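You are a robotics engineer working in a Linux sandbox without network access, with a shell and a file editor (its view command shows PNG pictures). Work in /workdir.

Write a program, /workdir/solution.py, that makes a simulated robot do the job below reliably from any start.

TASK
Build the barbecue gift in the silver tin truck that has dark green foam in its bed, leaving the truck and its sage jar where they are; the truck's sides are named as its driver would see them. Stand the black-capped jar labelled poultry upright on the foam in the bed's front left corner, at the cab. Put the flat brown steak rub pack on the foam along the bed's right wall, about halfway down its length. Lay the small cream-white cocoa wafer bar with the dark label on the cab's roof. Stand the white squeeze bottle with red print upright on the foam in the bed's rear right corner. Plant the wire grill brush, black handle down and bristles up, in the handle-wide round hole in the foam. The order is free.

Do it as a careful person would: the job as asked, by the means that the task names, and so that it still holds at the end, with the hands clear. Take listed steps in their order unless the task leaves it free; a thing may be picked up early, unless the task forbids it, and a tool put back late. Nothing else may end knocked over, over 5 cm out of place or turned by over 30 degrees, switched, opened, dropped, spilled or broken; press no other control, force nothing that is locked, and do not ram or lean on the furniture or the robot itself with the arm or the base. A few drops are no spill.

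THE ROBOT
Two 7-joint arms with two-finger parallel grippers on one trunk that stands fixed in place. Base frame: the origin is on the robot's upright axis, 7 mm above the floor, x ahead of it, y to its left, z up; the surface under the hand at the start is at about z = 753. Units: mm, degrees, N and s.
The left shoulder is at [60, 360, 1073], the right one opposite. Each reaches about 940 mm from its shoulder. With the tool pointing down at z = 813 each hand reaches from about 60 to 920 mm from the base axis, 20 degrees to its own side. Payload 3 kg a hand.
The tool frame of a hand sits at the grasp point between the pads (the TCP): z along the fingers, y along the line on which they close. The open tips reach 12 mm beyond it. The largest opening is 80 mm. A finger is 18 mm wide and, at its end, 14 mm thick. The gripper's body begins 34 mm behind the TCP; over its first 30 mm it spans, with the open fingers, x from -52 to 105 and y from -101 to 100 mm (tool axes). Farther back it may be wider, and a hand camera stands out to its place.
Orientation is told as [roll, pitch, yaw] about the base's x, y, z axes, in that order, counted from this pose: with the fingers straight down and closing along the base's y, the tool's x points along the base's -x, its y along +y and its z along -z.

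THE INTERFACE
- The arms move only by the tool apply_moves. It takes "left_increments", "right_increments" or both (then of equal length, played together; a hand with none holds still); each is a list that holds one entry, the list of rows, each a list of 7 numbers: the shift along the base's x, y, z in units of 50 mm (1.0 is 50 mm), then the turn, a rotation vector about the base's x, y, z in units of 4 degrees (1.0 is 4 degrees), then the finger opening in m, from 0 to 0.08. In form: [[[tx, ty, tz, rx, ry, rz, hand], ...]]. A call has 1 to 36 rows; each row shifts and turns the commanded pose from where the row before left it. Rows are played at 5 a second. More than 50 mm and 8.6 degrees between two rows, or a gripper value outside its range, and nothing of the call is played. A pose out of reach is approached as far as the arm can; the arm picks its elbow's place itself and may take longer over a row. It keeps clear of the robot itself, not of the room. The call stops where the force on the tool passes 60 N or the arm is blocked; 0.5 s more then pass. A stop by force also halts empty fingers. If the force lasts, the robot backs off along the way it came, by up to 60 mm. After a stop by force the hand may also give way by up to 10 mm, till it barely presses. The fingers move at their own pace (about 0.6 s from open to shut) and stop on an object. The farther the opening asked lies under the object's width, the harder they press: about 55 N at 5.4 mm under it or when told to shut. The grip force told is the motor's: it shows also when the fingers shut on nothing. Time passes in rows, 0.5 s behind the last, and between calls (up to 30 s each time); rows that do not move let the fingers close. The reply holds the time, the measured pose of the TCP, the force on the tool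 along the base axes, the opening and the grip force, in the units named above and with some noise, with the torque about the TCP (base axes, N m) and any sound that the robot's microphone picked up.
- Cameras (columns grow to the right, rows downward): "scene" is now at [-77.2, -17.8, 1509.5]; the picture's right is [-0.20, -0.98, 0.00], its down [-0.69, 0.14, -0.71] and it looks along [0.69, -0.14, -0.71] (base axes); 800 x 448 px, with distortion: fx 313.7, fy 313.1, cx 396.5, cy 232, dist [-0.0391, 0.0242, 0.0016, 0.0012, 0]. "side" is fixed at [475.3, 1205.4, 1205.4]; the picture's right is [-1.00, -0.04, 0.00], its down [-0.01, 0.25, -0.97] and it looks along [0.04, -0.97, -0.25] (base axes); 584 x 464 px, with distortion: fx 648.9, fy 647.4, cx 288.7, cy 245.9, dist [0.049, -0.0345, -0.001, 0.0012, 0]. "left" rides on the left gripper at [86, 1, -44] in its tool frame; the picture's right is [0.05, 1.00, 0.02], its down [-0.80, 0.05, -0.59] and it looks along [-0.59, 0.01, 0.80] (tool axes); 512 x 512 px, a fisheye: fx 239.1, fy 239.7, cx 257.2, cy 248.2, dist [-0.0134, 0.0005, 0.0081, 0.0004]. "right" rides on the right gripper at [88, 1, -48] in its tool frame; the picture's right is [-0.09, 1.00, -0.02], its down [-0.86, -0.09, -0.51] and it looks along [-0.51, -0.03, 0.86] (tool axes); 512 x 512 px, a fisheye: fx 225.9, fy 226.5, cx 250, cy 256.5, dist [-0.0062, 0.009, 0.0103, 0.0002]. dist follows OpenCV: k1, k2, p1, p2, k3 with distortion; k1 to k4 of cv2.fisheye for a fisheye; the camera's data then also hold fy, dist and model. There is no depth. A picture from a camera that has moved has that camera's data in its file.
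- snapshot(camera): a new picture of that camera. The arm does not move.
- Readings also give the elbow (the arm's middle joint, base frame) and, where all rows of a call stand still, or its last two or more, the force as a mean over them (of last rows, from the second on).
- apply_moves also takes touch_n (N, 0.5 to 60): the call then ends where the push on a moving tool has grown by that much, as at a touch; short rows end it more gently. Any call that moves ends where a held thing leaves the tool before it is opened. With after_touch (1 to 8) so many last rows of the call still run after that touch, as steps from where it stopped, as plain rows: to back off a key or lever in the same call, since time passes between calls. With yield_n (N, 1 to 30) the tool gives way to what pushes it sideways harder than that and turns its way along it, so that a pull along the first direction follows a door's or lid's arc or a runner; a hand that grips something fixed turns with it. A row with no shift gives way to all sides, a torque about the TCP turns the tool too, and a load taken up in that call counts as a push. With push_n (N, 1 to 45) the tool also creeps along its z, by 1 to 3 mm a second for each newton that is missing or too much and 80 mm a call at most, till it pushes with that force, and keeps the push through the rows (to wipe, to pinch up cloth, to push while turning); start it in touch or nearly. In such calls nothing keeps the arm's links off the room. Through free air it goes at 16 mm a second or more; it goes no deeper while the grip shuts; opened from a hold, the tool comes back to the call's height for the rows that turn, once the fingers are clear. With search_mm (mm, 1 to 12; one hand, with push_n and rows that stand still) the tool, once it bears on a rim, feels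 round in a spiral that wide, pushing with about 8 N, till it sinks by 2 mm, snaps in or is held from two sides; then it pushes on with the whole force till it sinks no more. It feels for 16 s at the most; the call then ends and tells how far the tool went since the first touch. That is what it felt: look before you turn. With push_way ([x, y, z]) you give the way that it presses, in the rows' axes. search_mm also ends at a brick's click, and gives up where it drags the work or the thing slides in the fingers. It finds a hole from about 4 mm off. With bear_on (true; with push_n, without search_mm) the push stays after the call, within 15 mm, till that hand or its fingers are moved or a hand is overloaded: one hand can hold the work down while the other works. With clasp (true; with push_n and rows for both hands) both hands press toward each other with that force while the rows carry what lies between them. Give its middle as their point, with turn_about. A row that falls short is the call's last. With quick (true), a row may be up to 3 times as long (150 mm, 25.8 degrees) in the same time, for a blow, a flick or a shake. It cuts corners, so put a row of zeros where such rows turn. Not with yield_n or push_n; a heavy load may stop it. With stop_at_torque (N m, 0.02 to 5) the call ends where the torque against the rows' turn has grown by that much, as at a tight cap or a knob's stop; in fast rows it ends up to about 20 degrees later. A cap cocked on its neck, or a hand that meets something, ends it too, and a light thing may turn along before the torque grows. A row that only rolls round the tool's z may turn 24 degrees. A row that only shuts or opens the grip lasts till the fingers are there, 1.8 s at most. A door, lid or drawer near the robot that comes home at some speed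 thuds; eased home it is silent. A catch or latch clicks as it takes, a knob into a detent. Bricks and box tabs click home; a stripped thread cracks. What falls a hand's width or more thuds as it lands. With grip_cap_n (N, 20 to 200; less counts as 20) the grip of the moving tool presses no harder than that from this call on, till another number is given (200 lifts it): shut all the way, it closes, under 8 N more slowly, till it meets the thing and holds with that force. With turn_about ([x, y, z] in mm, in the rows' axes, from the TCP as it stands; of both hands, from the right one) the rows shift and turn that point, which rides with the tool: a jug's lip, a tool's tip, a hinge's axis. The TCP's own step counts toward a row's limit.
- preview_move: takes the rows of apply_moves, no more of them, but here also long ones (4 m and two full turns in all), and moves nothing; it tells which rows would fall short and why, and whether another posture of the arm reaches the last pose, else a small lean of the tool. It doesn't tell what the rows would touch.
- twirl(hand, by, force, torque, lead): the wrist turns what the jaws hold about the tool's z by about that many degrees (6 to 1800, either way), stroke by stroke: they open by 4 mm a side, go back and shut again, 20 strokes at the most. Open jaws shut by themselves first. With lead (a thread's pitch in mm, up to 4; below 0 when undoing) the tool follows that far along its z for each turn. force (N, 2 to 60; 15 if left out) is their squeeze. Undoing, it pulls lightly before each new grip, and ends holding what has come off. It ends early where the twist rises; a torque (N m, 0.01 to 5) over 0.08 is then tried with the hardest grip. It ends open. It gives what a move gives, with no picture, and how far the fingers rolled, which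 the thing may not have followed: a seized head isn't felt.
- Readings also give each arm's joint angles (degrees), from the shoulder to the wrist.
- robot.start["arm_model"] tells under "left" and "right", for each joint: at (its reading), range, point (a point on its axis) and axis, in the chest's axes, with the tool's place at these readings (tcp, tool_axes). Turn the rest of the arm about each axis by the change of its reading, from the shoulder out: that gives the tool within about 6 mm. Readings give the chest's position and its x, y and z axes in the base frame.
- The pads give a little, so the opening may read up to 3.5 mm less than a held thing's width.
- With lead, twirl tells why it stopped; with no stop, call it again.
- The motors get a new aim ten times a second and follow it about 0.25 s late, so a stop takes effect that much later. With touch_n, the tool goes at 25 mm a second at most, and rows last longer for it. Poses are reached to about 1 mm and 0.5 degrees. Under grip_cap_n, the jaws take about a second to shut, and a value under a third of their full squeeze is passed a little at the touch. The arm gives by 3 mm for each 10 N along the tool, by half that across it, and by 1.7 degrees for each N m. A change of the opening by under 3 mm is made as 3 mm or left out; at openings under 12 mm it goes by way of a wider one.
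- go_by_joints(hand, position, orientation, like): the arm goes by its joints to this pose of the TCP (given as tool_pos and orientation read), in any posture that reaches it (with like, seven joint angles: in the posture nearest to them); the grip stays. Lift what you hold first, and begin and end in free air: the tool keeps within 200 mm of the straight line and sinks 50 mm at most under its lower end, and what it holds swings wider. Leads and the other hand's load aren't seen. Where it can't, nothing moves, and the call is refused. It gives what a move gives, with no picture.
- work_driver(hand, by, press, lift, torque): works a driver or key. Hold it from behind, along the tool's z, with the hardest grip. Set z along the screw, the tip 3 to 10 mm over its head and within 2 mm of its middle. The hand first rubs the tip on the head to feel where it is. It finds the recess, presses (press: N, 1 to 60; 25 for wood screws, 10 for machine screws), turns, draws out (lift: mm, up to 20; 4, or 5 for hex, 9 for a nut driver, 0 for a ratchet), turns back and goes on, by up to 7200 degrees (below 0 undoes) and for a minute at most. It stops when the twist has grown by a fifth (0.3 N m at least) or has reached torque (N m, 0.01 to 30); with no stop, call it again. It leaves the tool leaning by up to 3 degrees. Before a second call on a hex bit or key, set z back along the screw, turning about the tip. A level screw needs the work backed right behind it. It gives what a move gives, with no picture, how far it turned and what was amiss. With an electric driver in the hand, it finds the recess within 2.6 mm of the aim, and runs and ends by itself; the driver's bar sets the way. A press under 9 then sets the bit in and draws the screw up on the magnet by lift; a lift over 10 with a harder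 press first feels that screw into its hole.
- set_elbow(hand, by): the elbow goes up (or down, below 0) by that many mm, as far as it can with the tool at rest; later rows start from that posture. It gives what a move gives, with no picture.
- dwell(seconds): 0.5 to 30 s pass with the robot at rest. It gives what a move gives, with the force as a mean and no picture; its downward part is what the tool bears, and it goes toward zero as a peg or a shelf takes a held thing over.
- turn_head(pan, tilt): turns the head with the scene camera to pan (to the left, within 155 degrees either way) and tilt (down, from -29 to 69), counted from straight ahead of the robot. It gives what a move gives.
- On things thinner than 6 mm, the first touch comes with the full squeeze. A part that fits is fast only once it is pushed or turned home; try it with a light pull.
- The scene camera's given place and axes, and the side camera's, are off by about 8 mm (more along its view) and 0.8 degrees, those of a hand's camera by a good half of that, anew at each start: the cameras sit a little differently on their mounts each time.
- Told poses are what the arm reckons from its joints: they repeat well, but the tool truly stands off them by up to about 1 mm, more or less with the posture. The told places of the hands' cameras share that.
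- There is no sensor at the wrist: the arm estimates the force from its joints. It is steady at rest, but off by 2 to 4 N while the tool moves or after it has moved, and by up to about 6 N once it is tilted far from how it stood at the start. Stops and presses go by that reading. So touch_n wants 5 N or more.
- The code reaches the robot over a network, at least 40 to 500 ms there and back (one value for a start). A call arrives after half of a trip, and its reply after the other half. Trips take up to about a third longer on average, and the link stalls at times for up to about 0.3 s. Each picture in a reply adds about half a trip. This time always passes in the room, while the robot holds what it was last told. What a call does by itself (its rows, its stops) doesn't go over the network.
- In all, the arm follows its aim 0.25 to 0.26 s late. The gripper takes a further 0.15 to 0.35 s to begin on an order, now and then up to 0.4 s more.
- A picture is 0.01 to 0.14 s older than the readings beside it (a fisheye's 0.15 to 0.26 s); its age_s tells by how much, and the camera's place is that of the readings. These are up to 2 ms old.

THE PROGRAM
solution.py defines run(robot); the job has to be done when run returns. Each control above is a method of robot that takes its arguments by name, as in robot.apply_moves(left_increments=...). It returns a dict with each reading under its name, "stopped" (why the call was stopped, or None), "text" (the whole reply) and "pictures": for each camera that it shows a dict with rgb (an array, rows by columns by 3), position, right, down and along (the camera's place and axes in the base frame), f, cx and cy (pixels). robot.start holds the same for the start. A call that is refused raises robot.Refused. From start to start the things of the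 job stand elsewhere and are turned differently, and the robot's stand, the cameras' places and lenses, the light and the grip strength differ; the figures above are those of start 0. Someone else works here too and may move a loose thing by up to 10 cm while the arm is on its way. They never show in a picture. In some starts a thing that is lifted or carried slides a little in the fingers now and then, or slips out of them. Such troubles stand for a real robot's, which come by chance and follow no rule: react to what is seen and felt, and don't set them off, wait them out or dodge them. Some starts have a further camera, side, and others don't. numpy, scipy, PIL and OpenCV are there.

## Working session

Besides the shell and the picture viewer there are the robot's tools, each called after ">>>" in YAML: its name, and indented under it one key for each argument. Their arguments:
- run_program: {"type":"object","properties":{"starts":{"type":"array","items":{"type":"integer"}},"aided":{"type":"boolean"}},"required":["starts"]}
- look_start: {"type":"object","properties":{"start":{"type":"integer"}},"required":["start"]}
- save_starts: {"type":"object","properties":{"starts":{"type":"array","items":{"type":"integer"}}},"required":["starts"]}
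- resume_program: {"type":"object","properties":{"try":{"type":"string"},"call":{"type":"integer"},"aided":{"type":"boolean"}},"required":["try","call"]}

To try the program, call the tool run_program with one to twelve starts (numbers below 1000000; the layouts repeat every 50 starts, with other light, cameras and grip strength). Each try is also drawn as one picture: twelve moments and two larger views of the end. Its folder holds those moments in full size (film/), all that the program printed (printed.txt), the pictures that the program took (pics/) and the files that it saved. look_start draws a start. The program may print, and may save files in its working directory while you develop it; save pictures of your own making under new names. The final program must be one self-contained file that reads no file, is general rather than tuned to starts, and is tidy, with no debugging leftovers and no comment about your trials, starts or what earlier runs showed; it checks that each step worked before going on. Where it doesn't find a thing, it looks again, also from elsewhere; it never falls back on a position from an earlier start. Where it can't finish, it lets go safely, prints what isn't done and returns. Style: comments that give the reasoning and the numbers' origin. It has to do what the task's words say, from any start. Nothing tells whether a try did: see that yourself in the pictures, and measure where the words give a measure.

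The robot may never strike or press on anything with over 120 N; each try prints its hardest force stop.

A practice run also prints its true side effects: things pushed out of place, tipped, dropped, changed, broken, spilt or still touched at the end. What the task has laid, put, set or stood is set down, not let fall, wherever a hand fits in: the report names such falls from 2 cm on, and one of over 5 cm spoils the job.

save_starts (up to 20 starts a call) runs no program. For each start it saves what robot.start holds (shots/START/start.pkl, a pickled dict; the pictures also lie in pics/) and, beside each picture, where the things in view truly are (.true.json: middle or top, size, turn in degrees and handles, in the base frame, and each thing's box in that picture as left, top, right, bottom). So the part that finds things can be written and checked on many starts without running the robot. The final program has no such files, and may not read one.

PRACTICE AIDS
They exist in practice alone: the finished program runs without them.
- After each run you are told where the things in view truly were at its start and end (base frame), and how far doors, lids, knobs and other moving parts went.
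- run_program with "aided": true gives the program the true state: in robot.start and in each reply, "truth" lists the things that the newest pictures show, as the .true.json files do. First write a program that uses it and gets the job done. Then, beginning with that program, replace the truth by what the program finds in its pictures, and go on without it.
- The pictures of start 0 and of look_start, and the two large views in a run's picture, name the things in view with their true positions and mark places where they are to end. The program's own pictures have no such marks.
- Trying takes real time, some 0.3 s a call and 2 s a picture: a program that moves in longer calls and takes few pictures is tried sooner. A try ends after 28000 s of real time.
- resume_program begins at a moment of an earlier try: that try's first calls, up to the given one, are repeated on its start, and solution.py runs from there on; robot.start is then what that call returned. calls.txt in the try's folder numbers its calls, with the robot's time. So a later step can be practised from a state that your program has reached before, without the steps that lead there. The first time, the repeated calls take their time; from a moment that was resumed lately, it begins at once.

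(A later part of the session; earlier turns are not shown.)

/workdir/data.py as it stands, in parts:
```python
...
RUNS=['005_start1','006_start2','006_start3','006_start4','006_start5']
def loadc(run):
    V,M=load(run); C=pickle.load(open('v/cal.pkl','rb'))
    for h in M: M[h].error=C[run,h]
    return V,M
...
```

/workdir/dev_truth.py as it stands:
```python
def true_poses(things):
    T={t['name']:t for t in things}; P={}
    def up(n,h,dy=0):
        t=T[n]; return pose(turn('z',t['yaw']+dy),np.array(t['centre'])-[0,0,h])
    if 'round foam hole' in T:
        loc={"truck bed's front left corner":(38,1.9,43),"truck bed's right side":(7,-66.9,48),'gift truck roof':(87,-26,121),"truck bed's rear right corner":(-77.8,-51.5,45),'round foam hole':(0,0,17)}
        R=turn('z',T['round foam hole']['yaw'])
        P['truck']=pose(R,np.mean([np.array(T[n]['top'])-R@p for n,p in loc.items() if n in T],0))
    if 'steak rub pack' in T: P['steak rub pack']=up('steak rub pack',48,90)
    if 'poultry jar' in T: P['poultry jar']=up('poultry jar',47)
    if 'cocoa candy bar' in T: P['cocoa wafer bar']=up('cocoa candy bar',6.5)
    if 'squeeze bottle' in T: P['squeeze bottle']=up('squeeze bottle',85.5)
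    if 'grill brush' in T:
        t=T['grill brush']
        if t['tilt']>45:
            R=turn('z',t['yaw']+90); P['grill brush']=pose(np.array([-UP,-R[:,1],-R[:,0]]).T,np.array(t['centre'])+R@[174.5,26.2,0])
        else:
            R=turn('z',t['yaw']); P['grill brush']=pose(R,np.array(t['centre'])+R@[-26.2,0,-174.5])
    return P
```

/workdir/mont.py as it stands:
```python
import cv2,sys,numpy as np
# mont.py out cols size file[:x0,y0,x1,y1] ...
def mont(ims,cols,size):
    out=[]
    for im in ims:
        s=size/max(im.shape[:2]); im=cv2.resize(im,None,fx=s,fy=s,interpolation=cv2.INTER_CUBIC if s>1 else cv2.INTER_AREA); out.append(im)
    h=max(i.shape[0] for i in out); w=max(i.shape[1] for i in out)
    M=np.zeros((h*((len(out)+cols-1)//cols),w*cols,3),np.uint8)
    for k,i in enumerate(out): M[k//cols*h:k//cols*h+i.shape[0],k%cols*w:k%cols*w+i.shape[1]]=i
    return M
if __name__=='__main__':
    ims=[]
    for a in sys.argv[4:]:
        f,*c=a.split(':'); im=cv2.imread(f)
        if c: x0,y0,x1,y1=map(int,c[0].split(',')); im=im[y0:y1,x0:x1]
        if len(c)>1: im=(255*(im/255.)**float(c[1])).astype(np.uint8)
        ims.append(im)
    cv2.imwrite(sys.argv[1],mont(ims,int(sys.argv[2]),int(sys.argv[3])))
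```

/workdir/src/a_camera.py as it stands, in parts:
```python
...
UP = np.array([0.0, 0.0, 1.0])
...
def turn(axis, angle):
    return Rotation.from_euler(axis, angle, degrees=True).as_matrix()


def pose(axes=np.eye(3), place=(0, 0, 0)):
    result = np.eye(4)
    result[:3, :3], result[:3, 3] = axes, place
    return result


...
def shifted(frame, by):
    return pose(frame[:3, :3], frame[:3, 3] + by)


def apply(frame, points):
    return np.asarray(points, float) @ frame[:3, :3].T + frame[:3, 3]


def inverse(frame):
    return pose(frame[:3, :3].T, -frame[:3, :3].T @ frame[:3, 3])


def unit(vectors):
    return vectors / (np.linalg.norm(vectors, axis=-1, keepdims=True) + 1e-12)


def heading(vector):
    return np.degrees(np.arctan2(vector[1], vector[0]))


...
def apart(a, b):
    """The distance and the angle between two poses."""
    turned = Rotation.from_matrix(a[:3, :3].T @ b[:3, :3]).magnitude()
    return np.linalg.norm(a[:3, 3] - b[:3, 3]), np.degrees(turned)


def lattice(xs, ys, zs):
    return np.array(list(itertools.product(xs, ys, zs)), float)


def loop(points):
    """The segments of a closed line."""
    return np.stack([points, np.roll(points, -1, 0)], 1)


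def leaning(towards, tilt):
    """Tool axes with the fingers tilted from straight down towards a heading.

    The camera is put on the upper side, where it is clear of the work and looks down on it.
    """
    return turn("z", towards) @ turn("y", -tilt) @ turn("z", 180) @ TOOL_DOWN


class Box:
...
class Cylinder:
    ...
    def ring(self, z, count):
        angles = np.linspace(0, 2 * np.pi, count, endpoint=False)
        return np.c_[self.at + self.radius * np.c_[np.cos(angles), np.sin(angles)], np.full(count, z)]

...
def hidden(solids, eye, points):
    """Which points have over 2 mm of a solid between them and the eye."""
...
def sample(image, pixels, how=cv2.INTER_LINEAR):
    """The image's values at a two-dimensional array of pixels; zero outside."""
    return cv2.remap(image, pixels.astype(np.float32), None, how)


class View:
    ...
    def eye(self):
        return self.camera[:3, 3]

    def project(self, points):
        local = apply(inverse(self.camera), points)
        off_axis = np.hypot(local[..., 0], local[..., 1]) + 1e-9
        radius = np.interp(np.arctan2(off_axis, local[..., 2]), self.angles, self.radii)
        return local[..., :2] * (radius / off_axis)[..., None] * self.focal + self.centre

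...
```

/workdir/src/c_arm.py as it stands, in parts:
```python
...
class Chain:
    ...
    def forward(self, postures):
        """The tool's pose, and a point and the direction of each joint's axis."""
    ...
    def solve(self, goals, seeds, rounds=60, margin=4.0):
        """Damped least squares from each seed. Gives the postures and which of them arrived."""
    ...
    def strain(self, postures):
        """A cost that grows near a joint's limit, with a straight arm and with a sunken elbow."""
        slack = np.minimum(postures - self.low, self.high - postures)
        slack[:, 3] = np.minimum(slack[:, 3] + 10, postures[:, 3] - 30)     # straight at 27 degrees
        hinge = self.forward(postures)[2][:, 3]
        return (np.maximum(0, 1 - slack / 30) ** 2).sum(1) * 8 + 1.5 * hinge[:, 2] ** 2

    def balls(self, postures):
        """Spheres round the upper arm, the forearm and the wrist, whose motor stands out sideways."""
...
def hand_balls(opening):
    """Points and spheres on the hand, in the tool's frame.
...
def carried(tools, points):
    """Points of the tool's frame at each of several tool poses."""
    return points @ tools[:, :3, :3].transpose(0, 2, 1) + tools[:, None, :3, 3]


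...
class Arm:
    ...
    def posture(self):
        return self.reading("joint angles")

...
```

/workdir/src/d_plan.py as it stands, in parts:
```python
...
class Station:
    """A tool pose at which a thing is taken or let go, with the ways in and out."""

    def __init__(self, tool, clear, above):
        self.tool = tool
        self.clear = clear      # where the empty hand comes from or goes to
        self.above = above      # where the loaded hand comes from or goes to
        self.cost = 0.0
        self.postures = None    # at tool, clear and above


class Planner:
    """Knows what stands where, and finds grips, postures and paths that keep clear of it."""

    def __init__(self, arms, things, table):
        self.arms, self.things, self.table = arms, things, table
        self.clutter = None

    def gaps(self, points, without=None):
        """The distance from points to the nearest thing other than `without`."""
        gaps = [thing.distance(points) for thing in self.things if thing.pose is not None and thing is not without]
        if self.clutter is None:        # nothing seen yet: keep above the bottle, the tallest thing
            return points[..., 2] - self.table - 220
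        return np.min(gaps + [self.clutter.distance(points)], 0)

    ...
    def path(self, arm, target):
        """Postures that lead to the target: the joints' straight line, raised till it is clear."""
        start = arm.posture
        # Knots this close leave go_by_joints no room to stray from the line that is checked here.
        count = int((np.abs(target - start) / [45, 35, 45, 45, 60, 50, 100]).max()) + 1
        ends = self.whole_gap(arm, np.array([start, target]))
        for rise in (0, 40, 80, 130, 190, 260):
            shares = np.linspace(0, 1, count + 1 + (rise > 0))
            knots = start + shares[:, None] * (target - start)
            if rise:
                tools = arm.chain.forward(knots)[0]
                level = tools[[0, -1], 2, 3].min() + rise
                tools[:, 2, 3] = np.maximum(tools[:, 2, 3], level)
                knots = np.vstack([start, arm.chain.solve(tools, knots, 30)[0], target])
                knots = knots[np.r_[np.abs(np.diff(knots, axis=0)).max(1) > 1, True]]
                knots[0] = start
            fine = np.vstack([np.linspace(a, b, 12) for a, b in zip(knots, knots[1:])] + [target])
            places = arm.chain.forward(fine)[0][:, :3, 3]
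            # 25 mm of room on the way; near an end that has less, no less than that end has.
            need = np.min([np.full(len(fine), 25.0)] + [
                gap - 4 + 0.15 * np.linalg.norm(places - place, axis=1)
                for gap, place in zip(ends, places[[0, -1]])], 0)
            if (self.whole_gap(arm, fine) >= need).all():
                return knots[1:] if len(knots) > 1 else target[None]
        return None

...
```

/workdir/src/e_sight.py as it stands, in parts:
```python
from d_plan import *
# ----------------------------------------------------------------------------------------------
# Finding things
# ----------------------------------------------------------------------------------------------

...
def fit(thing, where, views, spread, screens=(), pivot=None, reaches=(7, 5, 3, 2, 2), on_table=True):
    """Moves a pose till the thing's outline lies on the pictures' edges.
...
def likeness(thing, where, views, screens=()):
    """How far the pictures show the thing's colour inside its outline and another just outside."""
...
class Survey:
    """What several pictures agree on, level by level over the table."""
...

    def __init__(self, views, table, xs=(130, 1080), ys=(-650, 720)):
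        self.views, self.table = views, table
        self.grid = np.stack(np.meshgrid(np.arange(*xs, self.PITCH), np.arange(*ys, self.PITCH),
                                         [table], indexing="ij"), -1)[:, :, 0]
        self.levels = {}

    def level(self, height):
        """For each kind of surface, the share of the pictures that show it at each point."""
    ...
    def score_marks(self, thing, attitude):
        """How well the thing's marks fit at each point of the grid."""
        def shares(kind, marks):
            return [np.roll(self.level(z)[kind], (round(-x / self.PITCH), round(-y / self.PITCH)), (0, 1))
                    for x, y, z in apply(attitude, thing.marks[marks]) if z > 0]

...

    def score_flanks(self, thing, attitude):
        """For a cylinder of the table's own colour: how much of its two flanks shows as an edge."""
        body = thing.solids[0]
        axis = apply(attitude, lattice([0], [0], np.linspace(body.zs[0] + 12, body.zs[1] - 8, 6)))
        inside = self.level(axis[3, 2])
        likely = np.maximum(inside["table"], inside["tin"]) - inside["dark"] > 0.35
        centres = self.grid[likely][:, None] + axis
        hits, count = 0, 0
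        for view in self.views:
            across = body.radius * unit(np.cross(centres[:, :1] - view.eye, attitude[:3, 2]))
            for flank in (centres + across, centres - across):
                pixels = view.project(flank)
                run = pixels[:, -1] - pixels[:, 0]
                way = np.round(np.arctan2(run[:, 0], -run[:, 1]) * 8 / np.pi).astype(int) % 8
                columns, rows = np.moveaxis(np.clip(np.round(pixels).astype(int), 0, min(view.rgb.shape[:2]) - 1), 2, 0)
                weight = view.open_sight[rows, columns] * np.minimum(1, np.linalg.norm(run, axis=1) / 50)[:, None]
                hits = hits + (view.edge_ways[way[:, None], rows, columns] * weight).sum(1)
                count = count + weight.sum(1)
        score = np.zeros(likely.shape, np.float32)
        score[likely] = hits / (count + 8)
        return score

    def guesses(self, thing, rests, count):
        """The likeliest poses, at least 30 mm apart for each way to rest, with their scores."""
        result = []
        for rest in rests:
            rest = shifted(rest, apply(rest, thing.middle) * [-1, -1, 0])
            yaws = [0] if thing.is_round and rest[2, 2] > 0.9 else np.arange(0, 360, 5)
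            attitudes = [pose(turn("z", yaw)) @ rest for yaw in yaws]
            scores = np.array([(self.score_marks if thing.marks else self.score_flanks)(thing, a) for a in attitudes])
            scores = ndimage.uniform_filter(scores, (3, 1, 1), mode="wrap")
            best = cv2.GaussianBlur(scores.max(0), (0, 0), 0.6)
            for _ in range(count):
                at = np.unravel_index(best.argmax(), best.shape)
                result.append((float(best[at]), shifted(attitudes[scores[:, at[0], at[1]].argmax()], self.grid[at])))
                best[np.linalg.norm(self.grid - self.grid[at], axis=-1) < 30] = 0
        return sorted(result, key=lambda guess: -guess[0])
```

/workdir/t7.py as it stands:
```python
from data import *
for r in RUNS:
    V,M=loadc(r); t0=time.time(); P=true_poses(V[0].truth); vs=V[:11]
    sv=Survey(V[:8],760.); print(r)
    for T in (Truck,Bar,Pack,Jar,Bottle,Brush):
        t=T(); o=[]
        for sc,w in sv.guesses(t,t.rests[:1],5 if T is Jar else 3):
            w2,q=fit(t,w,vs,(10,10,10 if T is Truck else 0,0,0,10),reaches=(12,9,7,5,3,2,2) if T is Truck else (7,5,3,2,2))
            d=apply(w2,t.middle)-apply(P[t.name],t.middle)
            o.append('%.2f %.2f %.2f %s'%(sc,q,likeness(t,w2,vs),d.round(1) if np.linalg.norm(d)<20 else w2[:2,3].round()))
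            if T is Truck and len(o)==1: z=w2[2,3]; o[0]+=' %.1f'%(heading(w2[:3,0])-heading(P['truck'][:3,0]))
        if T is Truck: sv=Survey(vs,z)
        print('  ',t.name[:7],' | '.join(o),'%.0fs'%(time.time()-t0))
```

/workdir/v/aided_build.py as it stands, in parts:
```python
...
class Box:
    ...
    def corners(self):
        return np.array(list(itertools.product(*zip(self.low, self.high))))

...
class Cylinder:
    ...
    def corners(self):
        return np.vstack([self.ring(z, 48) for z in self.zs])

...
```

```bash
cd /workdir && cat > src/b_things.py <<'EOF'
from a_camera import *
# ----------------------------------------------------------------------------------------------
# The things. Each has its own frame: z up as it is to stand, the origin in the middle of its foot.
# All sizes are measured on the things themselves.
# ----------------------------------------------------------------------------------------------

FOAM, RIM, ROOF = 48, 66, 121       # the truck's levels over the table


def grips(height, tilts, short=0.0):
    """Tool poses in a thing's frame: closing along its y, `short` before its axis."""
    return [pose(leaning(0, tilt), (-short, 0, height)) for tilt in tilts]


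def lying(half_thickness):
    """The pose of a thing that lies on its +x side."""
    return pose(turn("y", 90), (0, 0, half_thickness))


def rectangle(xs, ys, z):
    return loop(lattice(xs, ys, [z])[[0, 1, 3, 2]])


def dotted(segments, pitch=2.5):
    """Pairs of a point and a direction along segments."""
    dots = []
    for start, end in np.asarray(segments, float):
        count = max(1, round(np.linalg.norm(end - start) / pitch))
        dots += [(start + (k + 0.5) / count * (end - start), unit(end - start)) for k in range(count)]
    return np.array(dots)


class Thing:
    name = ""
    solids = []             # its shape, for keeping clear of it
    outlined = 1            # so many of the solids have the very outline that pictures show
    lines = None            # sharp lines to go by where the outline is faint
    is_round = False
    is_dark = True          # darker than the table, so its outline is known to be light outside
    middle = (0, 0, 0)
    rests = [pose()]        # the ways in which it may rest on the table, the usual one first
    marks = {}              # kind of surface (its main one first): points where it shows
    around = None           # points just outside it
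    least_merit = 0.5       # about midway between what it earns in pictures and what other things do
    width = 0               # between the fingers
    play = 14               # how much wider they open to let go
    squeeze = 200           # the grip's cap, in N
    grips = []              # the best first
    goal = pose()           # in the truck's frame ...
    recess = 0              # ... so deep under the foam's top

    def __init__(self, where=None):
        self.pose = where
        self.placed = False

    @property
    def place(self):
        return apply(self.pose, self.middle)

    def distance(self, points):
        local = apply(inverse(self.pose), points)
        return np.min([solid.distance(local) for solid in self.solids], 0)

    def hides(self, eye, points):
        return hidden(self.solids[:self.outlined], *(apply(inverse(self.pose), p) for p in (eye, points)))

    def skin(self):
        return np.vstack([solid.skin() for solid in self.solids])

    def spins(self):
        """The turns about its own z that make no difference to a grip."""
        return [pose(turn("z", angle)) for angle in range(0, 360, 15 if self.is_round else 180)]

    def edges(self, eye):
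        """Points on the edges that a picture from the eye shows, each with the edge's direction."""
        if self.lines is None:
            return self.outline(eye)
        dots = dotted(self.lines)
        return dots[~hidden(self.solids, eye, dots[:, 0] + 2 * UP)]

    def outline(self, eye):
        solids = self.solids[:self.outlined]
        parts = []
        for solid in solids:
            ahead = unit(solid.corners.mean(0) - eye)
            across = unit(np.cross(ahead, np.eye(3)[np.abs(ahead).argmin()]))
            flat = (solid.corners - eye) @ np.array([across, np.cross(ahead, across), ahead]).T
            hull = cv2.convexHull((1000 * flat[:, :2] / flat[:, 2:]).astype(np.float32), returnPoints=False)
            dots = dotted(loop(solid.corners[hull[:, 0]]))
            parts.append(dots[~hidden([s for s in solids if s is not solid], eye, dots[:, 0])])
        return np.vstack(parts)


class Truck(Thing):
    """The origin is under the round hole; x points to the cab and y to the driver's left."""
    name = "truck"
    solids = [Box((-112, 172), (-109, 57), (0, FOAM - 1)),                              # fenders and foam
              Box((61, 113), (-82, 30), (0, ROOF)), Box((113, 165), (-80, 28), (0, 85)),        # cab, hood
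              Box((-108, 61), (-90, -82), (0, 62)), Box((-108, 61), (-95, -90), (0, RIM)),      # right wall
              Box((-109, -107), (-82, 30), (0, 64)),                                    # tailgate
              Box((-108, 61), (29, 43), (0, 64)), Box((-108, 36), (24, 48), (0, 79)),   # left wall, tufts
              Cylinder(22, (FOAM, 147), (-83, 2))]                                      # the sage jar
    outlined = len(solids)
    lines = np.vstack([
        rectangle((61.3, 112.8), (-82, 30.6), ROOF - 0.6),
        [[(-104, y, z), (56, y, z)] for y, z in ((-82.1, 61.6), (-95.4, RIM))],         # the flared right rim
        [[(40, y, z), (58, y, z)] for y, z in ((29.2, 62.5), (42.7, RIM))],             # the left one
        [[(-108.2, -78, 64), (-108.2, 20, 64)]],                                        # the tailgate
        rectangle((-17.2, 23.1), (-48.1, -40), FOAM), [[(-26.2, 0, FOAM), (-26.2, 16, FOAM)]],  # slots
        loop(Cylinder(12.4, (0, 0)).ring(FOAM - 0.4, 40))])                             # the round hole
    is_dark = False
    middle = (0, -26, FOAM)
    marks = {"dark": np.vstack([lattice((-95, -50, 0, 50), (-70, -40, -10), [56]), [[-83, 2, 136]] * 3]),
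             "tin": np.vstack([lattice((72, 102), (-70, -26, 18), [112]), lattice([140], (-50, 0), [56])])}
    around = np.vstack([lattice([-130], (-70, -26, 18), [56]), lattice((-90, -20, 50), [-115], [56]),
                        lattice((-90, -30), [-80], [112]), lattice([87], (-105, 55), [112])])
    least_merit = 0.6


class Bar(Thing):
    name = "cocoa wafer bar"
    solids = [Box((-30, 30), (-12, 12), (2, 11)), Box((-42.5, 42.5), (-14, 14), (6, 7))]
    outlined = 2
    lines = np.vstack([                                                                 # the label and its emblem
        loop(np.array([(-13, -10, 12), (28, -10, 12), (36, -11, 7.5), (36, 11, 7.5), (28, 10, 12), (-9, 10, 12)])),
        loop(np.array([(-33, -8, 9), (-21, -7, 12), (-21, 7, 12), (-33, 8, 9)]))])
    is_dark = False
    middle = (0, 0, 6)
    marks = {"teal": np.vstack([lattice((-26, -6, 12, 31), (-5, 5), [11]), lattice((-6, 31), [0], [11])])}
    around = np.vstack([lattice((-26, 0, 30), (-19, 19), [11]), lattice((-43, 45), (-5, 5), [9])])
    width = 28
    play = 10
    squeeze = 20
    grips = grips(16.5, (15, 25, 35))
    goal = pose(turn("z", -90), (88, -28, ROOF))


class Pack(Thing):
    name = "steak rub pack"
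    solids = [Box((-6, 6), (-20, 20), (0, 85)), Box((-1.5, 1.5), (-20, 20), (80, 96))]
    outlined = 2
    middle = (0, 0, 48)
    rests = [pose(), lying(6)]
    marks = {"brown": np.vstack([lattice([0], (-14, 0, 14), (44, 60, 76, 88)), lattice([0], (-17, 17), [20])])}
    around = np.vstack([lattice((-18, 18), (-12, 12), [76]), lattice([0], (-29, 29), (20, 76)),
                        lattice([0], (-10, 10), (-10, 112))])
    width = 40
    squeeze = 20
    grips = grips(77, (25, 32, 40, 15)) + grips(72, (75, 85), 10)
    goal = pose(turn("z", -90), (-12, -72, FOAM))       # 4 mm from the wall, which would catch it if it tipped


class Jar(Thing):
    name = "poultry jar"
    solids = [Cylinder(22, (79, 98)), Cylinder(21, (1, 74))]
    outlined = 2
    is_round = True
    middle = (0, 0, 50)
    rests = [pose(), lying(21.5)]
    marks = {"dark": np.vstack([Cylinder(15, (0, 0)).ring(88, 8), [[0, 0, 88], [0, 0, 12]]])}
    around = np.vstack([Cylinder(32, (0, 0)).ring(88, 8), Cylinder(34, (0, 0)).ring(44, 4), [[0, 0, 120]]])
    width = 44
    grips = grips(88, (20, 30)) + grips(96, (20, 30, 40)) + grips(89, (70, 80))
    goal = pose(place=(37.5, 1.8, 43))
    recess = 5


class Bottle(Thing):
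    name = "squeeze bottle"
    solids = [Cylinder(26.5, (2, 153)), Cylinder(19, (158, 180)), Cylinder(4.5, (180, 216))]
    outlined = 3
    is_round = True
    is_dark = False
    middle = (0, 0, 80)
    rests = [pose(), lying(26.5)]
    width = 53
    squeeze = 30
    grips = grips(140, (63, 68, 75, 85), 2)
    goal = pose(place=(-77.8, -51.5, 45))
    recess = 3


class Brush(Thing):
    name = "grill brush"
    solids = [Cylinder(12.7, (0, 160)), Box((-3, 3), (-28, 28), (160, 260)), Box((-12, 12), (-80, 80), (260, 350))]
    is_round = True
    middle = (0, 0, 80)
    rests = [lying(13)]
    marks = {"dark": lattice([0], (-5, 5), np.linspace(8, 152, 7)), "wiry": lattice([0], (-10, 10), (305, 325))}
    around = np.vstack([lattice([0], (-22, 22), (20, 80, 140)), lattice([0], (-7, 7), (-12, 176))])
    width = 26
    grips = grips(149, (73, 78), 3.5)
    goal = pose(place=(0, 0, 17))
    recess = 31
EOF
python3 - <<'EOF'
s=open('src/e_sight.py').read()
a=s.index('        def shares(kind, marks):'); b=s.index('    def score_flanks')
s=s[:a]+'''        def shares(kind, points):
            return [np.roll(self.level(z)[kind], (round(-x / self.PITCH), round(-y / self.PITCH)), (0, 1))
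                    for x, y, z in apply(attitude, points) if z > 0]

        main, *others = (np.mean(shares(kind, points), 0) for kind, points in thing.marks.items())
        # Something larger of the same colour shows it at one of the points around, at least.
        score = np.maximum(0, main - 0.7 * np.max(shares(next(iter(thing.marks)), thing.around), 0))
        return score * np.prod(others, 0) * np.mean(shares("table", thing.around), 0)

'''+s[b:]
open('src/e_sight.py','w').write(s)
EOF
python3 t7.py | grep -v  -e squeeze
```

```text
005_start1
   truck 0.33 0.93 0.43 [-0.2 -0.   0.1] -0.1 | 0.27 0.30 0.34 [751. -24.] | 0.21 0.33 0.37 [719. -55.] 3s
   cocoa w 0.34 0.85 0.71 [2.1 0.5 0.6] | 0.29 0.36 0.41 [ 442. -482.] | 0.27 0.52 0.41 [ 459. -504.] 4s
   steak r 0.30 0.56 0.83 [0.8 1.8 0.1] | 0.10 0.12 0.22 [202. 448.] | 0.08 0.25 0.14 [ 280. -316.] 5s
   poultry 0.30 0.81 0.82 [0.2 0.3 0.1] | 0.20 0.66 0.54 [ 643. -501.] | 0.15 0.63 0.52 [ 618. -419.] | 0.13 0.27 0.36 [ 316. -323.] | 0.08 0.08 0.24 [412.  22.] 6s
   grill b 0.26 0.85 0.49 [-0.8  0.2  0.1] | 0.09 0.37 0.22 [ 902. -166.] | 0.09 0.35 0.24 [333. 252.] 8s
006_start2
   truck 0.38 0.94 0.45 [-0.1 -0.3 -0.4] 0.1 | 0.26 0.29 0.44 [776.   5.] | 0.21 0.34 0.40 [740. -10.] 3s
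   cocoa w 0.39 0.82 0.70 [ 0.8  1.2 -0.9] | 0.27 0.45 0.30 [ 509. -448.] | 0.19 0.60 0.51 [551.  60.] 4s
   steak r 0.28 0.71 0.87 [ 0.5  0.9 -0.4] | 0.10 0.31 0.18 [408. 706.] | 0.08 0.29 0.28 [ 434. -219.] 5s
   poultry 0.24 0.68 0.72 [ 1.2  1.3 -0.4] | 0.18 0.70 0.53 [ 674. -456.] | 0.14 0.67 0.53 [ 646. -389.] | 0.08 0.21 0.33 [ 639. -635.] | 0.06 0.22 0.02 [875. 712.] 6s
   grill b 0.27 0.91 0.46 [-0.5 -0.2 -0.4] | 0.09 0.30 0.20 [634. 453.] | 0.08 0.11 0.15 [791. 596.] 8s
006_start3
   truck 0.33 0.91 0.46 [-0.1 -0.3 -0.6] -0.1 | 0.23 0.38 0.32 [801. 107.] | 0.18 0.24 0.45 [775.  95.] 3s
   cocoa w 0.41 0.74 0.65 [353. 443.] | 0.27 0.96 0.69 [-0.2  0.6 -1.1] | 0.19 0.48 0.31 [ 489. -356.] 3s
   steak r 0.27 0.72 0.83 [-1.8 -0.3 -0.6] | 0.09 0.17 0.32 [254. 449.] | 0.09 0.21 0.13 [196. 500.] 4s
   poultry 0.29 0.64 0.75 [ 0.2 -1.4 -0.6] | 0.16 0.70 0.52 [ 662. -284.] | 0.16 0.64 0.51 [ 678. -362.] | 0.14 0.29 0.41 [ 393. -108.] | 0.07 0.22 0.29 [ 913. -600.] 5s
   grill b 0.23 0.86 0.52 [-1.8 -0.6 -0.6] | 0.12 0.13 0.09 [ 509. -180.] | 0.11 0.14 0.18 [537.  10.] 8s
006_start4
   truck 0.40 0.92 0.44 [-0. -2. -1.] -0.3 | 0.26 0.41 0.31 [782.  16.] | 0.26 0.24 0.40 [769.   4.] 3s
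   cocoa w 0.43 0.90 0.83 [ 2.8 -0.8 -0.5] | 0.21 0.42 0.25 [ 473. -433.] | 0.19 0.36 0.20 [377. 193.] 3s
   steak r 0.25 0.70 0.76 [-0.1 -1.  -1. ] | 0.12 0.40 0.20 [1056.  178.] | 0.08 0.52 0.21 [422. 711.] 5s
   poultry 0.29 0.65 0.83 [ 0.6 -0.7 -1. ] | 0.17 0.63 0.58 [ 660. -448.] | 0.14 0.66 0.53 [ 660. -377.] | 0.09 0.30 0.25 [ 459. -293.] | 0.09 0.09 0.16 [423.  44.] 6s
   grill b 0.26 0.89 0.55 [-0.6 -0.6 -0. ] | 0.12 0.13 0.18 [418. -95.] | 0.11 0.11 0.14 [ 652. -240.] 8s
006_start5
   truck 0.34 0.93 0.50 [-0.2 -0.6 -0.3] 0.4 | 0.25 0.38 0.43 [816.  62.] | 0.16 0.27 0.47 [790.  49.] 3s
   cocoa w 0.38 0.90 0.65 [ 0.2 -0.7  0.2] | 0.22 0.37 0.22 [ 536. -398.] | 0.19 0.54 0.39 [528. 375.] 4s
   steak r 0.12 0.81 0.51 [-2.3 -1.4 -0.3] | 0.09 0.26 0.19 [223. 465.] | 0.09 0.29 0.11 [1062. -215.] 5s
   poultry 0.24 0.63 0.72 [-1.7 -0.8 -0.3] | 0.14 0.61 0.53 [ 708. -412.] | 0.12 0.68 0.49 [ 686. -345.] | 0.09 0.07 0.36 [156. 115.] | 0.07 0.23 0.44 [454. 696.] 6s
   grill b 0.22 0.88 0.50 [-1.3 -0.6  0.7] | 0.10 0.47 0.30 [ 648. -351.] | 0.09 0.46 0.29 [ 694. -652.] 8s
```

```bash
cd /workdir && git init -q 2>/dev/null; mv src/e_sight.py src/c_sight.py && mv src/c_arm.py src/d_arm.py && mv src/d_plan.py src/e_plan.py && sed -i '1s/.*/from b_things import */' src/c_sight.py && sed -i '1s/.*/from c_sight import */' src/d_arm.py && python3 - <<'EOF'
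s=open('src/c_sight.py').read()
s=s.replace('''    def __init__(self, views, table, xs=(130, 1080), ys=(-650, 720)):
        self.views, self.table = views, table
        self.grid = np.stack(np.meshgrid(np.arange(*xs, self.PITCH), np.arange(*ys, self.PITCH),
                                         [table], indexing="ij"), -1)[:, :, 0]
''','''    def __init__(self, views, table, middle=(580, 30), half=(520, 720)):
        self.views, self.table = views, table
        axes = [np.arange(m - h, m + h, self.PITCH) for m, h in zip(middle, half)]
        self.grid = np.stack(np.meshgrid(*axes, [table], indexing="ij"), -1)[:, :, 0]
''')
a=s.index('    def guesses(')
s=s[:a]+'''    def guesses(self, thing, rest, count, allowed):
        """The likeliest poses of a thing that rests in a given way, at least 30 mm apart."""
        rest = shifted(rest, apply(rest, thing.middle) * [-1, -1, 0])
        yaws = [0] if thing.is_round and rest[2, 2] > 0.9 else np.arange(0, 360, 5)
        attitudes = [pose(turn("z", yaw)) @ rest for yaw in yaws]
        scores = np.array([(self.score_marks if thing.marks else self.score_flanks)(thing, a) for a in attitudes])
        scores = ndimage.uniform_filter(scores, (3, 1, 1), mode="wrap")
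        best = cv2.GaussianBlur(scores.max(0), (0, 0), 0.6) * allowed
        for _ in range(count):
            at = np.unravel_index(best.argmax(), best.shape)
            if best[at] > 0:
                yield shifted(attitudes[scores[:, at[0], at[1]].argmax()], self.grid[at])
            best[np.linalg.norm(self.grid - self.grid[at], axis=-1) < 30] = 0

    def judge(self, thing, guess, screens):
        """Fits a guess along the table. Gives its merit, from 0 to 1, and the pose."""
        is_truck = isinstance(thing, Truck)     # it tells the table's height, and its ends swing far
        where, edged = fit(thing, guess, self.views, (10, 10, 10 * (is_truck and len(self.views) > 2), 0, 0, 10),
                           screens, reaches=(12, 9) * is_truck + (7, 5, 3, 2, 2))
        return edged * np.sqrt(likeness(thing, where, self.views, screens)), where

    def sightings(self, thing, screens, rests, reach=np.inf, count=4):
        """Pairs of merit and pose for all within `reach` of the middle that looks like the thing."""
        allowed = np.linalg.norm(self.grid - self.grid.mean((0, 1)), axis=-1) < reach
        guesses = [guess for rest in rests for guess in self.guesses(thing, rest, count, allowed)]
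        found = []
        for merit, where in sorted((self.judge(thing, guess, screens) for guess in guesses), key=merit_of)[::-1]:
            middle = apply(where, thing.middle)
            if merit > 0.6 * thing.least_merit and all(
                    np.linalg.norm(middle - apply(other, thing.middle)) > 40 for _, other in found):
                # The marks tell a turn only roughly, and may mistake one end for the other.
                yaws = [] if thing.is_round and where[2, 2] > 0.9 else (-20, -8, 8, 20, 180)
                turned = [pose(turn("z", yaw), middle) @ shifted(where, -middle) for yaw in yaws]
                found.append(max([(merit, where)] + [self.judge(thing, t, screens) for t in turned], key=merit_of))
        return sorted((entry for entry in found if entry[0] > thing.least_merit), key=merit_of)[::-1]


def merit_of(sighting):
    return sighting[0]


class Clutter:
    """The other things on the table, which are colourful: the space that is so in most pictures."""
    CELL = 2 * Survey.PITCH

    def __init__(self, survey, things):
        heights = np.arange(0, 130, self.CELL)
        cells = survey.grid[::2, ::2, None] + heights[:, None] * UP
        full = np.dstack([survey.level(z)["gaudy"][::2, ::2] > 0.66 for z in heights])
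        full = np.logical_and.accumulate(full, axis=2)          # nothing floats
        bare = cv2.medianBlur(survey.level(0)["table"], 5)[::2, ::2] > 0.45
        for thing in things:
            full &= thing.distance(cells) > 14
        self.ground = cells[:, :, 0]
        self.elbow_room = ndimage.distance_transform_edt(np.pad(bare, 1), self.CELL)[1:-1, 1:-1]
        self.gaps = ndimage.distance_transform_edt(~np.pad(full, ((0, 0), (0, 0), (0, 22))), self.CELL)

    def distance(self, points):
        cells = np.moveaxis((points - self.ground[0, 0]) / self.CELL, -1, 0)
        return ndimage.map_coordinates(self.gaps, cells, order=1, mode="nearest")
'''
open('src/c_sight.py','w').write(s)
s=open('src/b_things.py').read()
s=s.replace("least_merit = 0.5       #","least_merit = 0.35      #").replace("    least_merit = 0.6\n","    least_merit = 0.45\n")
s=s.replace("    width = 28\n","    least_merit = 0.5\n    width = 28\n").replace("    width = 53\n","    least_merit = 0.48\n    width = 53\n").replace("    width = 26\n","    least_merit = 0.45\n    width = 26\n")
open('src/b_things.py','w').write(s)
s=open('data.py').read()
s=s.replace("from d_plan import *\ntry: from e_sight import *\nexcept ImportError: pass\n","from f_job import *\n"); open('data.py','w').write(s)
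EOF
cat > src/e_plan.py <<'EOF'
from d_arm import *
# ----------------------------------------------------------------------------------------------
# Planning
# ----------------------------------------------------------------------------------------------

# A ring lamp on a pole leans in from behind the right shoulder. The arms keep out of that whole
# corner of the room, so that it doesn't matter just how the robot stands to it.
LAMP_CORNER = [Box((-900, 300), (-1500, -510), (1280, 2500)), Box((-900, -130), (-1500, -280), (1280, 2500)),
               Box((-900, 120), (-1500, -700), (0, 2500))]
TALLEST = 220       # the bottle


class Station:
    """A tool pose at which a thing is taken or let go, with the ways in and out."""

    def __init__(self, where, tool, clear, above):
        self.where = where      # the thing's pose, spun to suit the grip
        self.tool = tool
        self.clear = clear      # where the empty hand comes from or goes to
        self.above = above      # where the loaded hand comes from or goes to
        self.cost = 0.0
        self.posture = None     # at `above`


class Planner:
    """Knows what stands where, and finds grips, postures and paths that keep clear of it."""

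    def __init__(self, arms, things, table):
        self.arms, self.things, self.table = arms, things, table
        self.clutter = None

    def known(self, *but):
        return [thing for thing in self.things if thing.pose is not None and thing not in but]

    def gaps(self, points, without=None):
        """The distance from points to the nearest thing other than `without`."""
        if self.clutter is None:        # nothing is known yet
            return points[..., 2] - self.table - TALLEST
        return np.min([obstacle.distance(points) for obstacle in [self.clutter, *self.known(without)]], 0)

    def hand_gap(self, tools, opening, without=None):
        points, radii = hand_balls(opening)
        points = carried(tools, points)
        over_table = points[..., 2] - self.table
        over_table[:, :16] += 20        # only the fingers may come down to the table
        return (np.minimum(self.gaps(points, without), over_table) - radii).min(1)

    def arm_gap(self, arm, postures):
        """How far the arm's links keep from the things, the room and the rest of the robot."""
        centres, radii = arm.chain.balls(postures)
        gaps = [self.gaps(centres, arm.held), centres[..., 2] - self.table]
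        gap = (np.min(gaps + [box.distance(centres) for box in LAMP_CORNER], 0) - radii).min(1)
        # The hand as three spheres, against the other arm and both arms' columns.
        hand, hand_radii = np.array([[30, 0, -60], [0, 0, -120], [0, 0, -220]]), [95, 100, 70]
        centres = np.hstack([centres[:, 4:], carried(arm.chain.forward(postures)[0], hand)])
        radii = np.r_[radii[4:], hand_radii]
        for other in self.arms:
            column = Cylinder(60, (0, other.chain.shoulder[2] + 40), other.chain.shoulder[:2])
            gap = np.minimum(gap, (column.distance(centres) - radii).min(1))
            if other is not arm:
                theirs, sizes = other.chain.balls(other.posture[None])
                theirs, sizes = np.vstack([theirs[0], apply(other.tool, hand)]), np.r_[sizes, hand_radii]
                between = np.linalg.norm(centres[:, :, None] - theirs, axis=-1) - sizes
                gap = np.minimum(gap, (between.min(2) - radii).min(1))
        return gap

    def whole_gap(self, arm, postures):
        tools = arm.chain.forward(postures)[0]
        gap = np.minimum(self.arm_gap(arm, postures), self.hand_gap(tools, arm.opening, arm.held))
        if arm.held:
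            points = carried(tools, apply(arm.hold, arm.held.skin()))
            gap = np.minimum(gap, np.minimum(self.gaps(points, arm.held), points[..., 2] - self.table).min(1))
        return gap

    def postures_at(self, arm, tool, like=None):
        """The clear postures for a tool pose; first the easy ones near `like`, or near the present one."""
        like = arm.posture if like is None else like
        postures, arrived = arm.chain.solve(tool, np.vstack([like, arm.chain.seeds(tool)]))
        postures = postures[arrived & (self.arm_gap(arm, postures) > 10)]
        return postures[np.argsort(arm.chain.strain(postures) + np.abs(postures - like).sum(1) / 100)]

    def path(self, arm, target):
        """Postures that lead to the target: the joints' straight line, raised till it is clear."""
        start = arm.posture
        # Knots this close leave go_by_joints no room to stray from the line that is checked here.
        count = int((np.abs(target - start) / [45, 35, 45, 45, 60, 50, 100]).max()) + 1
        ends = self.whole_gap(arm, np.array([start, target]))
        for rise in (0, 40, 80, 130, 190, 260, 330):
            shares = np.linspace(0, 1, count + 1 + (rise > 0))
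            knots = start + shares[:, None] * (target - start)
            if rise:
                tools = arm.chain.forward(knots)[0]
                tools[:, 2, 3] = np.maximum(tools[:, 2, 3], tools[[0, -1], 2, 3].min() + rise)
                knots = np.vstack([start, arm.chain.solve(tools, knots, 30)[0], target])
                knots = knots[np.r_[np.abs(np.diff(knots, axis=0)).max(1) > 1, True]]
                knots[0] = start
            fine = np.vstack([np.linspace(a, b, 16) for a, b in zip(knots, knots[1:])] + [target])
            places = arm.chain.forward(fine)[0][:, :3, 3]
            # 30 mm of room on the way; near an end that has less, most of what that end has.
            need = np.min([np.full(len(fine), 30.0)] + [
                min(gap, 0.75 * gap) - 1 + 0.1 * np.linalg.norm(places - place, axis=1)
                for gap, place in zip(ends, places[[0, -1]])], 0)
            if (self.whole_gap(arm, fine) >= need).all():
                return knots[1:] if len(knots) > 1 else target[None]
        return None

    def stations(self, arm, thing, where, grip, opening, rise):
        """The ways for this arm to hold the thing at the pose `where` with this grip, the best first."""
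        found = []
        for spin in thing.spins():
            tool = where @ spin @ grip
            if tool[2, 2] > 0.1:
                continue
            exits = []
            for way in (-tool[:3, 2], unit(0.5 * where[:3, 2] - tool[:3, 2])):
                steps = [shifted(tool, k * rise * UP) for k in (0.15, 0.3, 0.6, 1)]
                steps += [shifted(tool, k * way) for k in (0, 8, 20, 40, 60)]
                exits.append((self.hand_gap(np.array(steps), opening, thing).min() - len(exits), steps[-1]))
            gap, clear = max(exits, key=merit_of)
            if gap > 0.8:
                found.append((tool, clear, shifted(tool, rise * UP), where @ spin, 3 * max(0, 1 - gap / 18) ** 2))
        if not found:
            return []
        seeds = [arm.chain.seeds(entry[0]) for entry in found]
        owner = np.repeat(np.arange(len(found)), len(seeds[0]))
        postures = np.vstack(seeds)
        cost = np.array([entry[4] for entry in found])[owner]
        for k in range(3):
            goals = np.array([entry[k] for entry in found])[owner]
            postures, good = arm.chain.solve(goals, postures, margin=6 if k else 10)
            good &= (self.arm_gap(arm, postures) > 12) & (postures[:, 3] > 34)
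            cost += arm.chain.strain(postures) / 3
            owner, postures, cost = owner[good], postures[good], cost[good]
            if not len(owner):
                return []
        stations = []
        for k in np.argsort(cost)[:60]:
            stations.append(Station(found[owner[k]][3], *found[owner[k]][:3]))
            stations[-1].cost, stations[-1].posture = cost[k], postures[k]
        return stations

    def takes(self, arm, thing, source, grip):
        return self.stations(arm, thing, source, grip, thing.gape, 45)

    def gives(self, arm, thing, goal, grip):
        """The thing comes in with its foot 20 mm over the cab's roof."""
        rise = max(30, self.table + ROOF + 20 - goal[2, 3])
        return self.stations(arm, thing, goal, grip, thing.width + thing.play, rise)

    def transfer(self, arm, thing, source, goal):
        """The cost and the two stations of the best way to bring the thing from one pose to another."""
        best = np.inf, None, None
        for rank, grip in enumerate(thing.grips):
            takes = self.takes(arm, thing, source, grip) if best[0] > 0.4 * rank + 1 else []
            for take, give in itertools.product(takes, self.gives(arm, thing, goal, grip) if takes else []):
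                cost = 0.4 * rank + take.cost + 1.5 * give.cost + np.abs(take.posture - give.posture).sum() / 300
                if cost < best[0]:
                    best = cost, take, give
        return best

    def free_spots(self, thing, near):
        """Places on the bare table with room for a hand, at least 70 mm apart, the nearest first."""
        spots = self.clutter.ground[self.clutter.elbow_room > 45]
        spots = spots[np.min([other.distance(spots + 20 * UP) for other in self.known(thing)], 0) > 70]
        while len(spots):
            spot = spots[np.linalg.norm(spots - near, axis=1).argmin()]
            yield spot
            spots = spots[np.linalg.norm(spots - spot, axis=1) > 70]
EOF
python3 - <<'EOF'
s=open('/workdir/src/b_things.py').read()
s=s.replace('''    def distance(self, points):
        local''','''    @property
    def gape(self):
        """The opening with which the fingers come for it."""
        return min(80, self.width + 36)

    def distance(self, points):
        local''')
open('/workdir/src/b_things.py','w').write(s)
EOF
cat > t9.py <<'EOF'
import sys; sys.path.insert(0,'src')
open('src/f_job.py','a').close()
from e_plan import *
import f_job,e_plan; f_job.__dict__.update({k:v for k,v in e_plan.__dict__.items() if k[0]!='_'})
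from data import *
def unwrap(v,w,az,s=8):
    a=np.radians(az)+np.arange(-28,28,1/s)/21; z=np.arange(72,10,-1/s); A,Z=np.meshgrid(a,z)
    return sample(v.rgb,v.project(w[:3,3]+np.dstack([21.2*np.cos(A),21.2*np.sin(A),Z])),cv2.INTER_CUBIC)[:,:,::-1]
ims=[]
for r in RUNS:
    V,M=loadc(r); w=true_poses(V[0].truth)['poultry jar']
    for v in V:
        if v.tag=='label': ims.append(unwrap(v,w,heading(w[:3,0])-90,6))
cv2.imwrite('v/a.png',np.hstack(ims))
EOF
python3 t9.py
```

```text
(no output)
```

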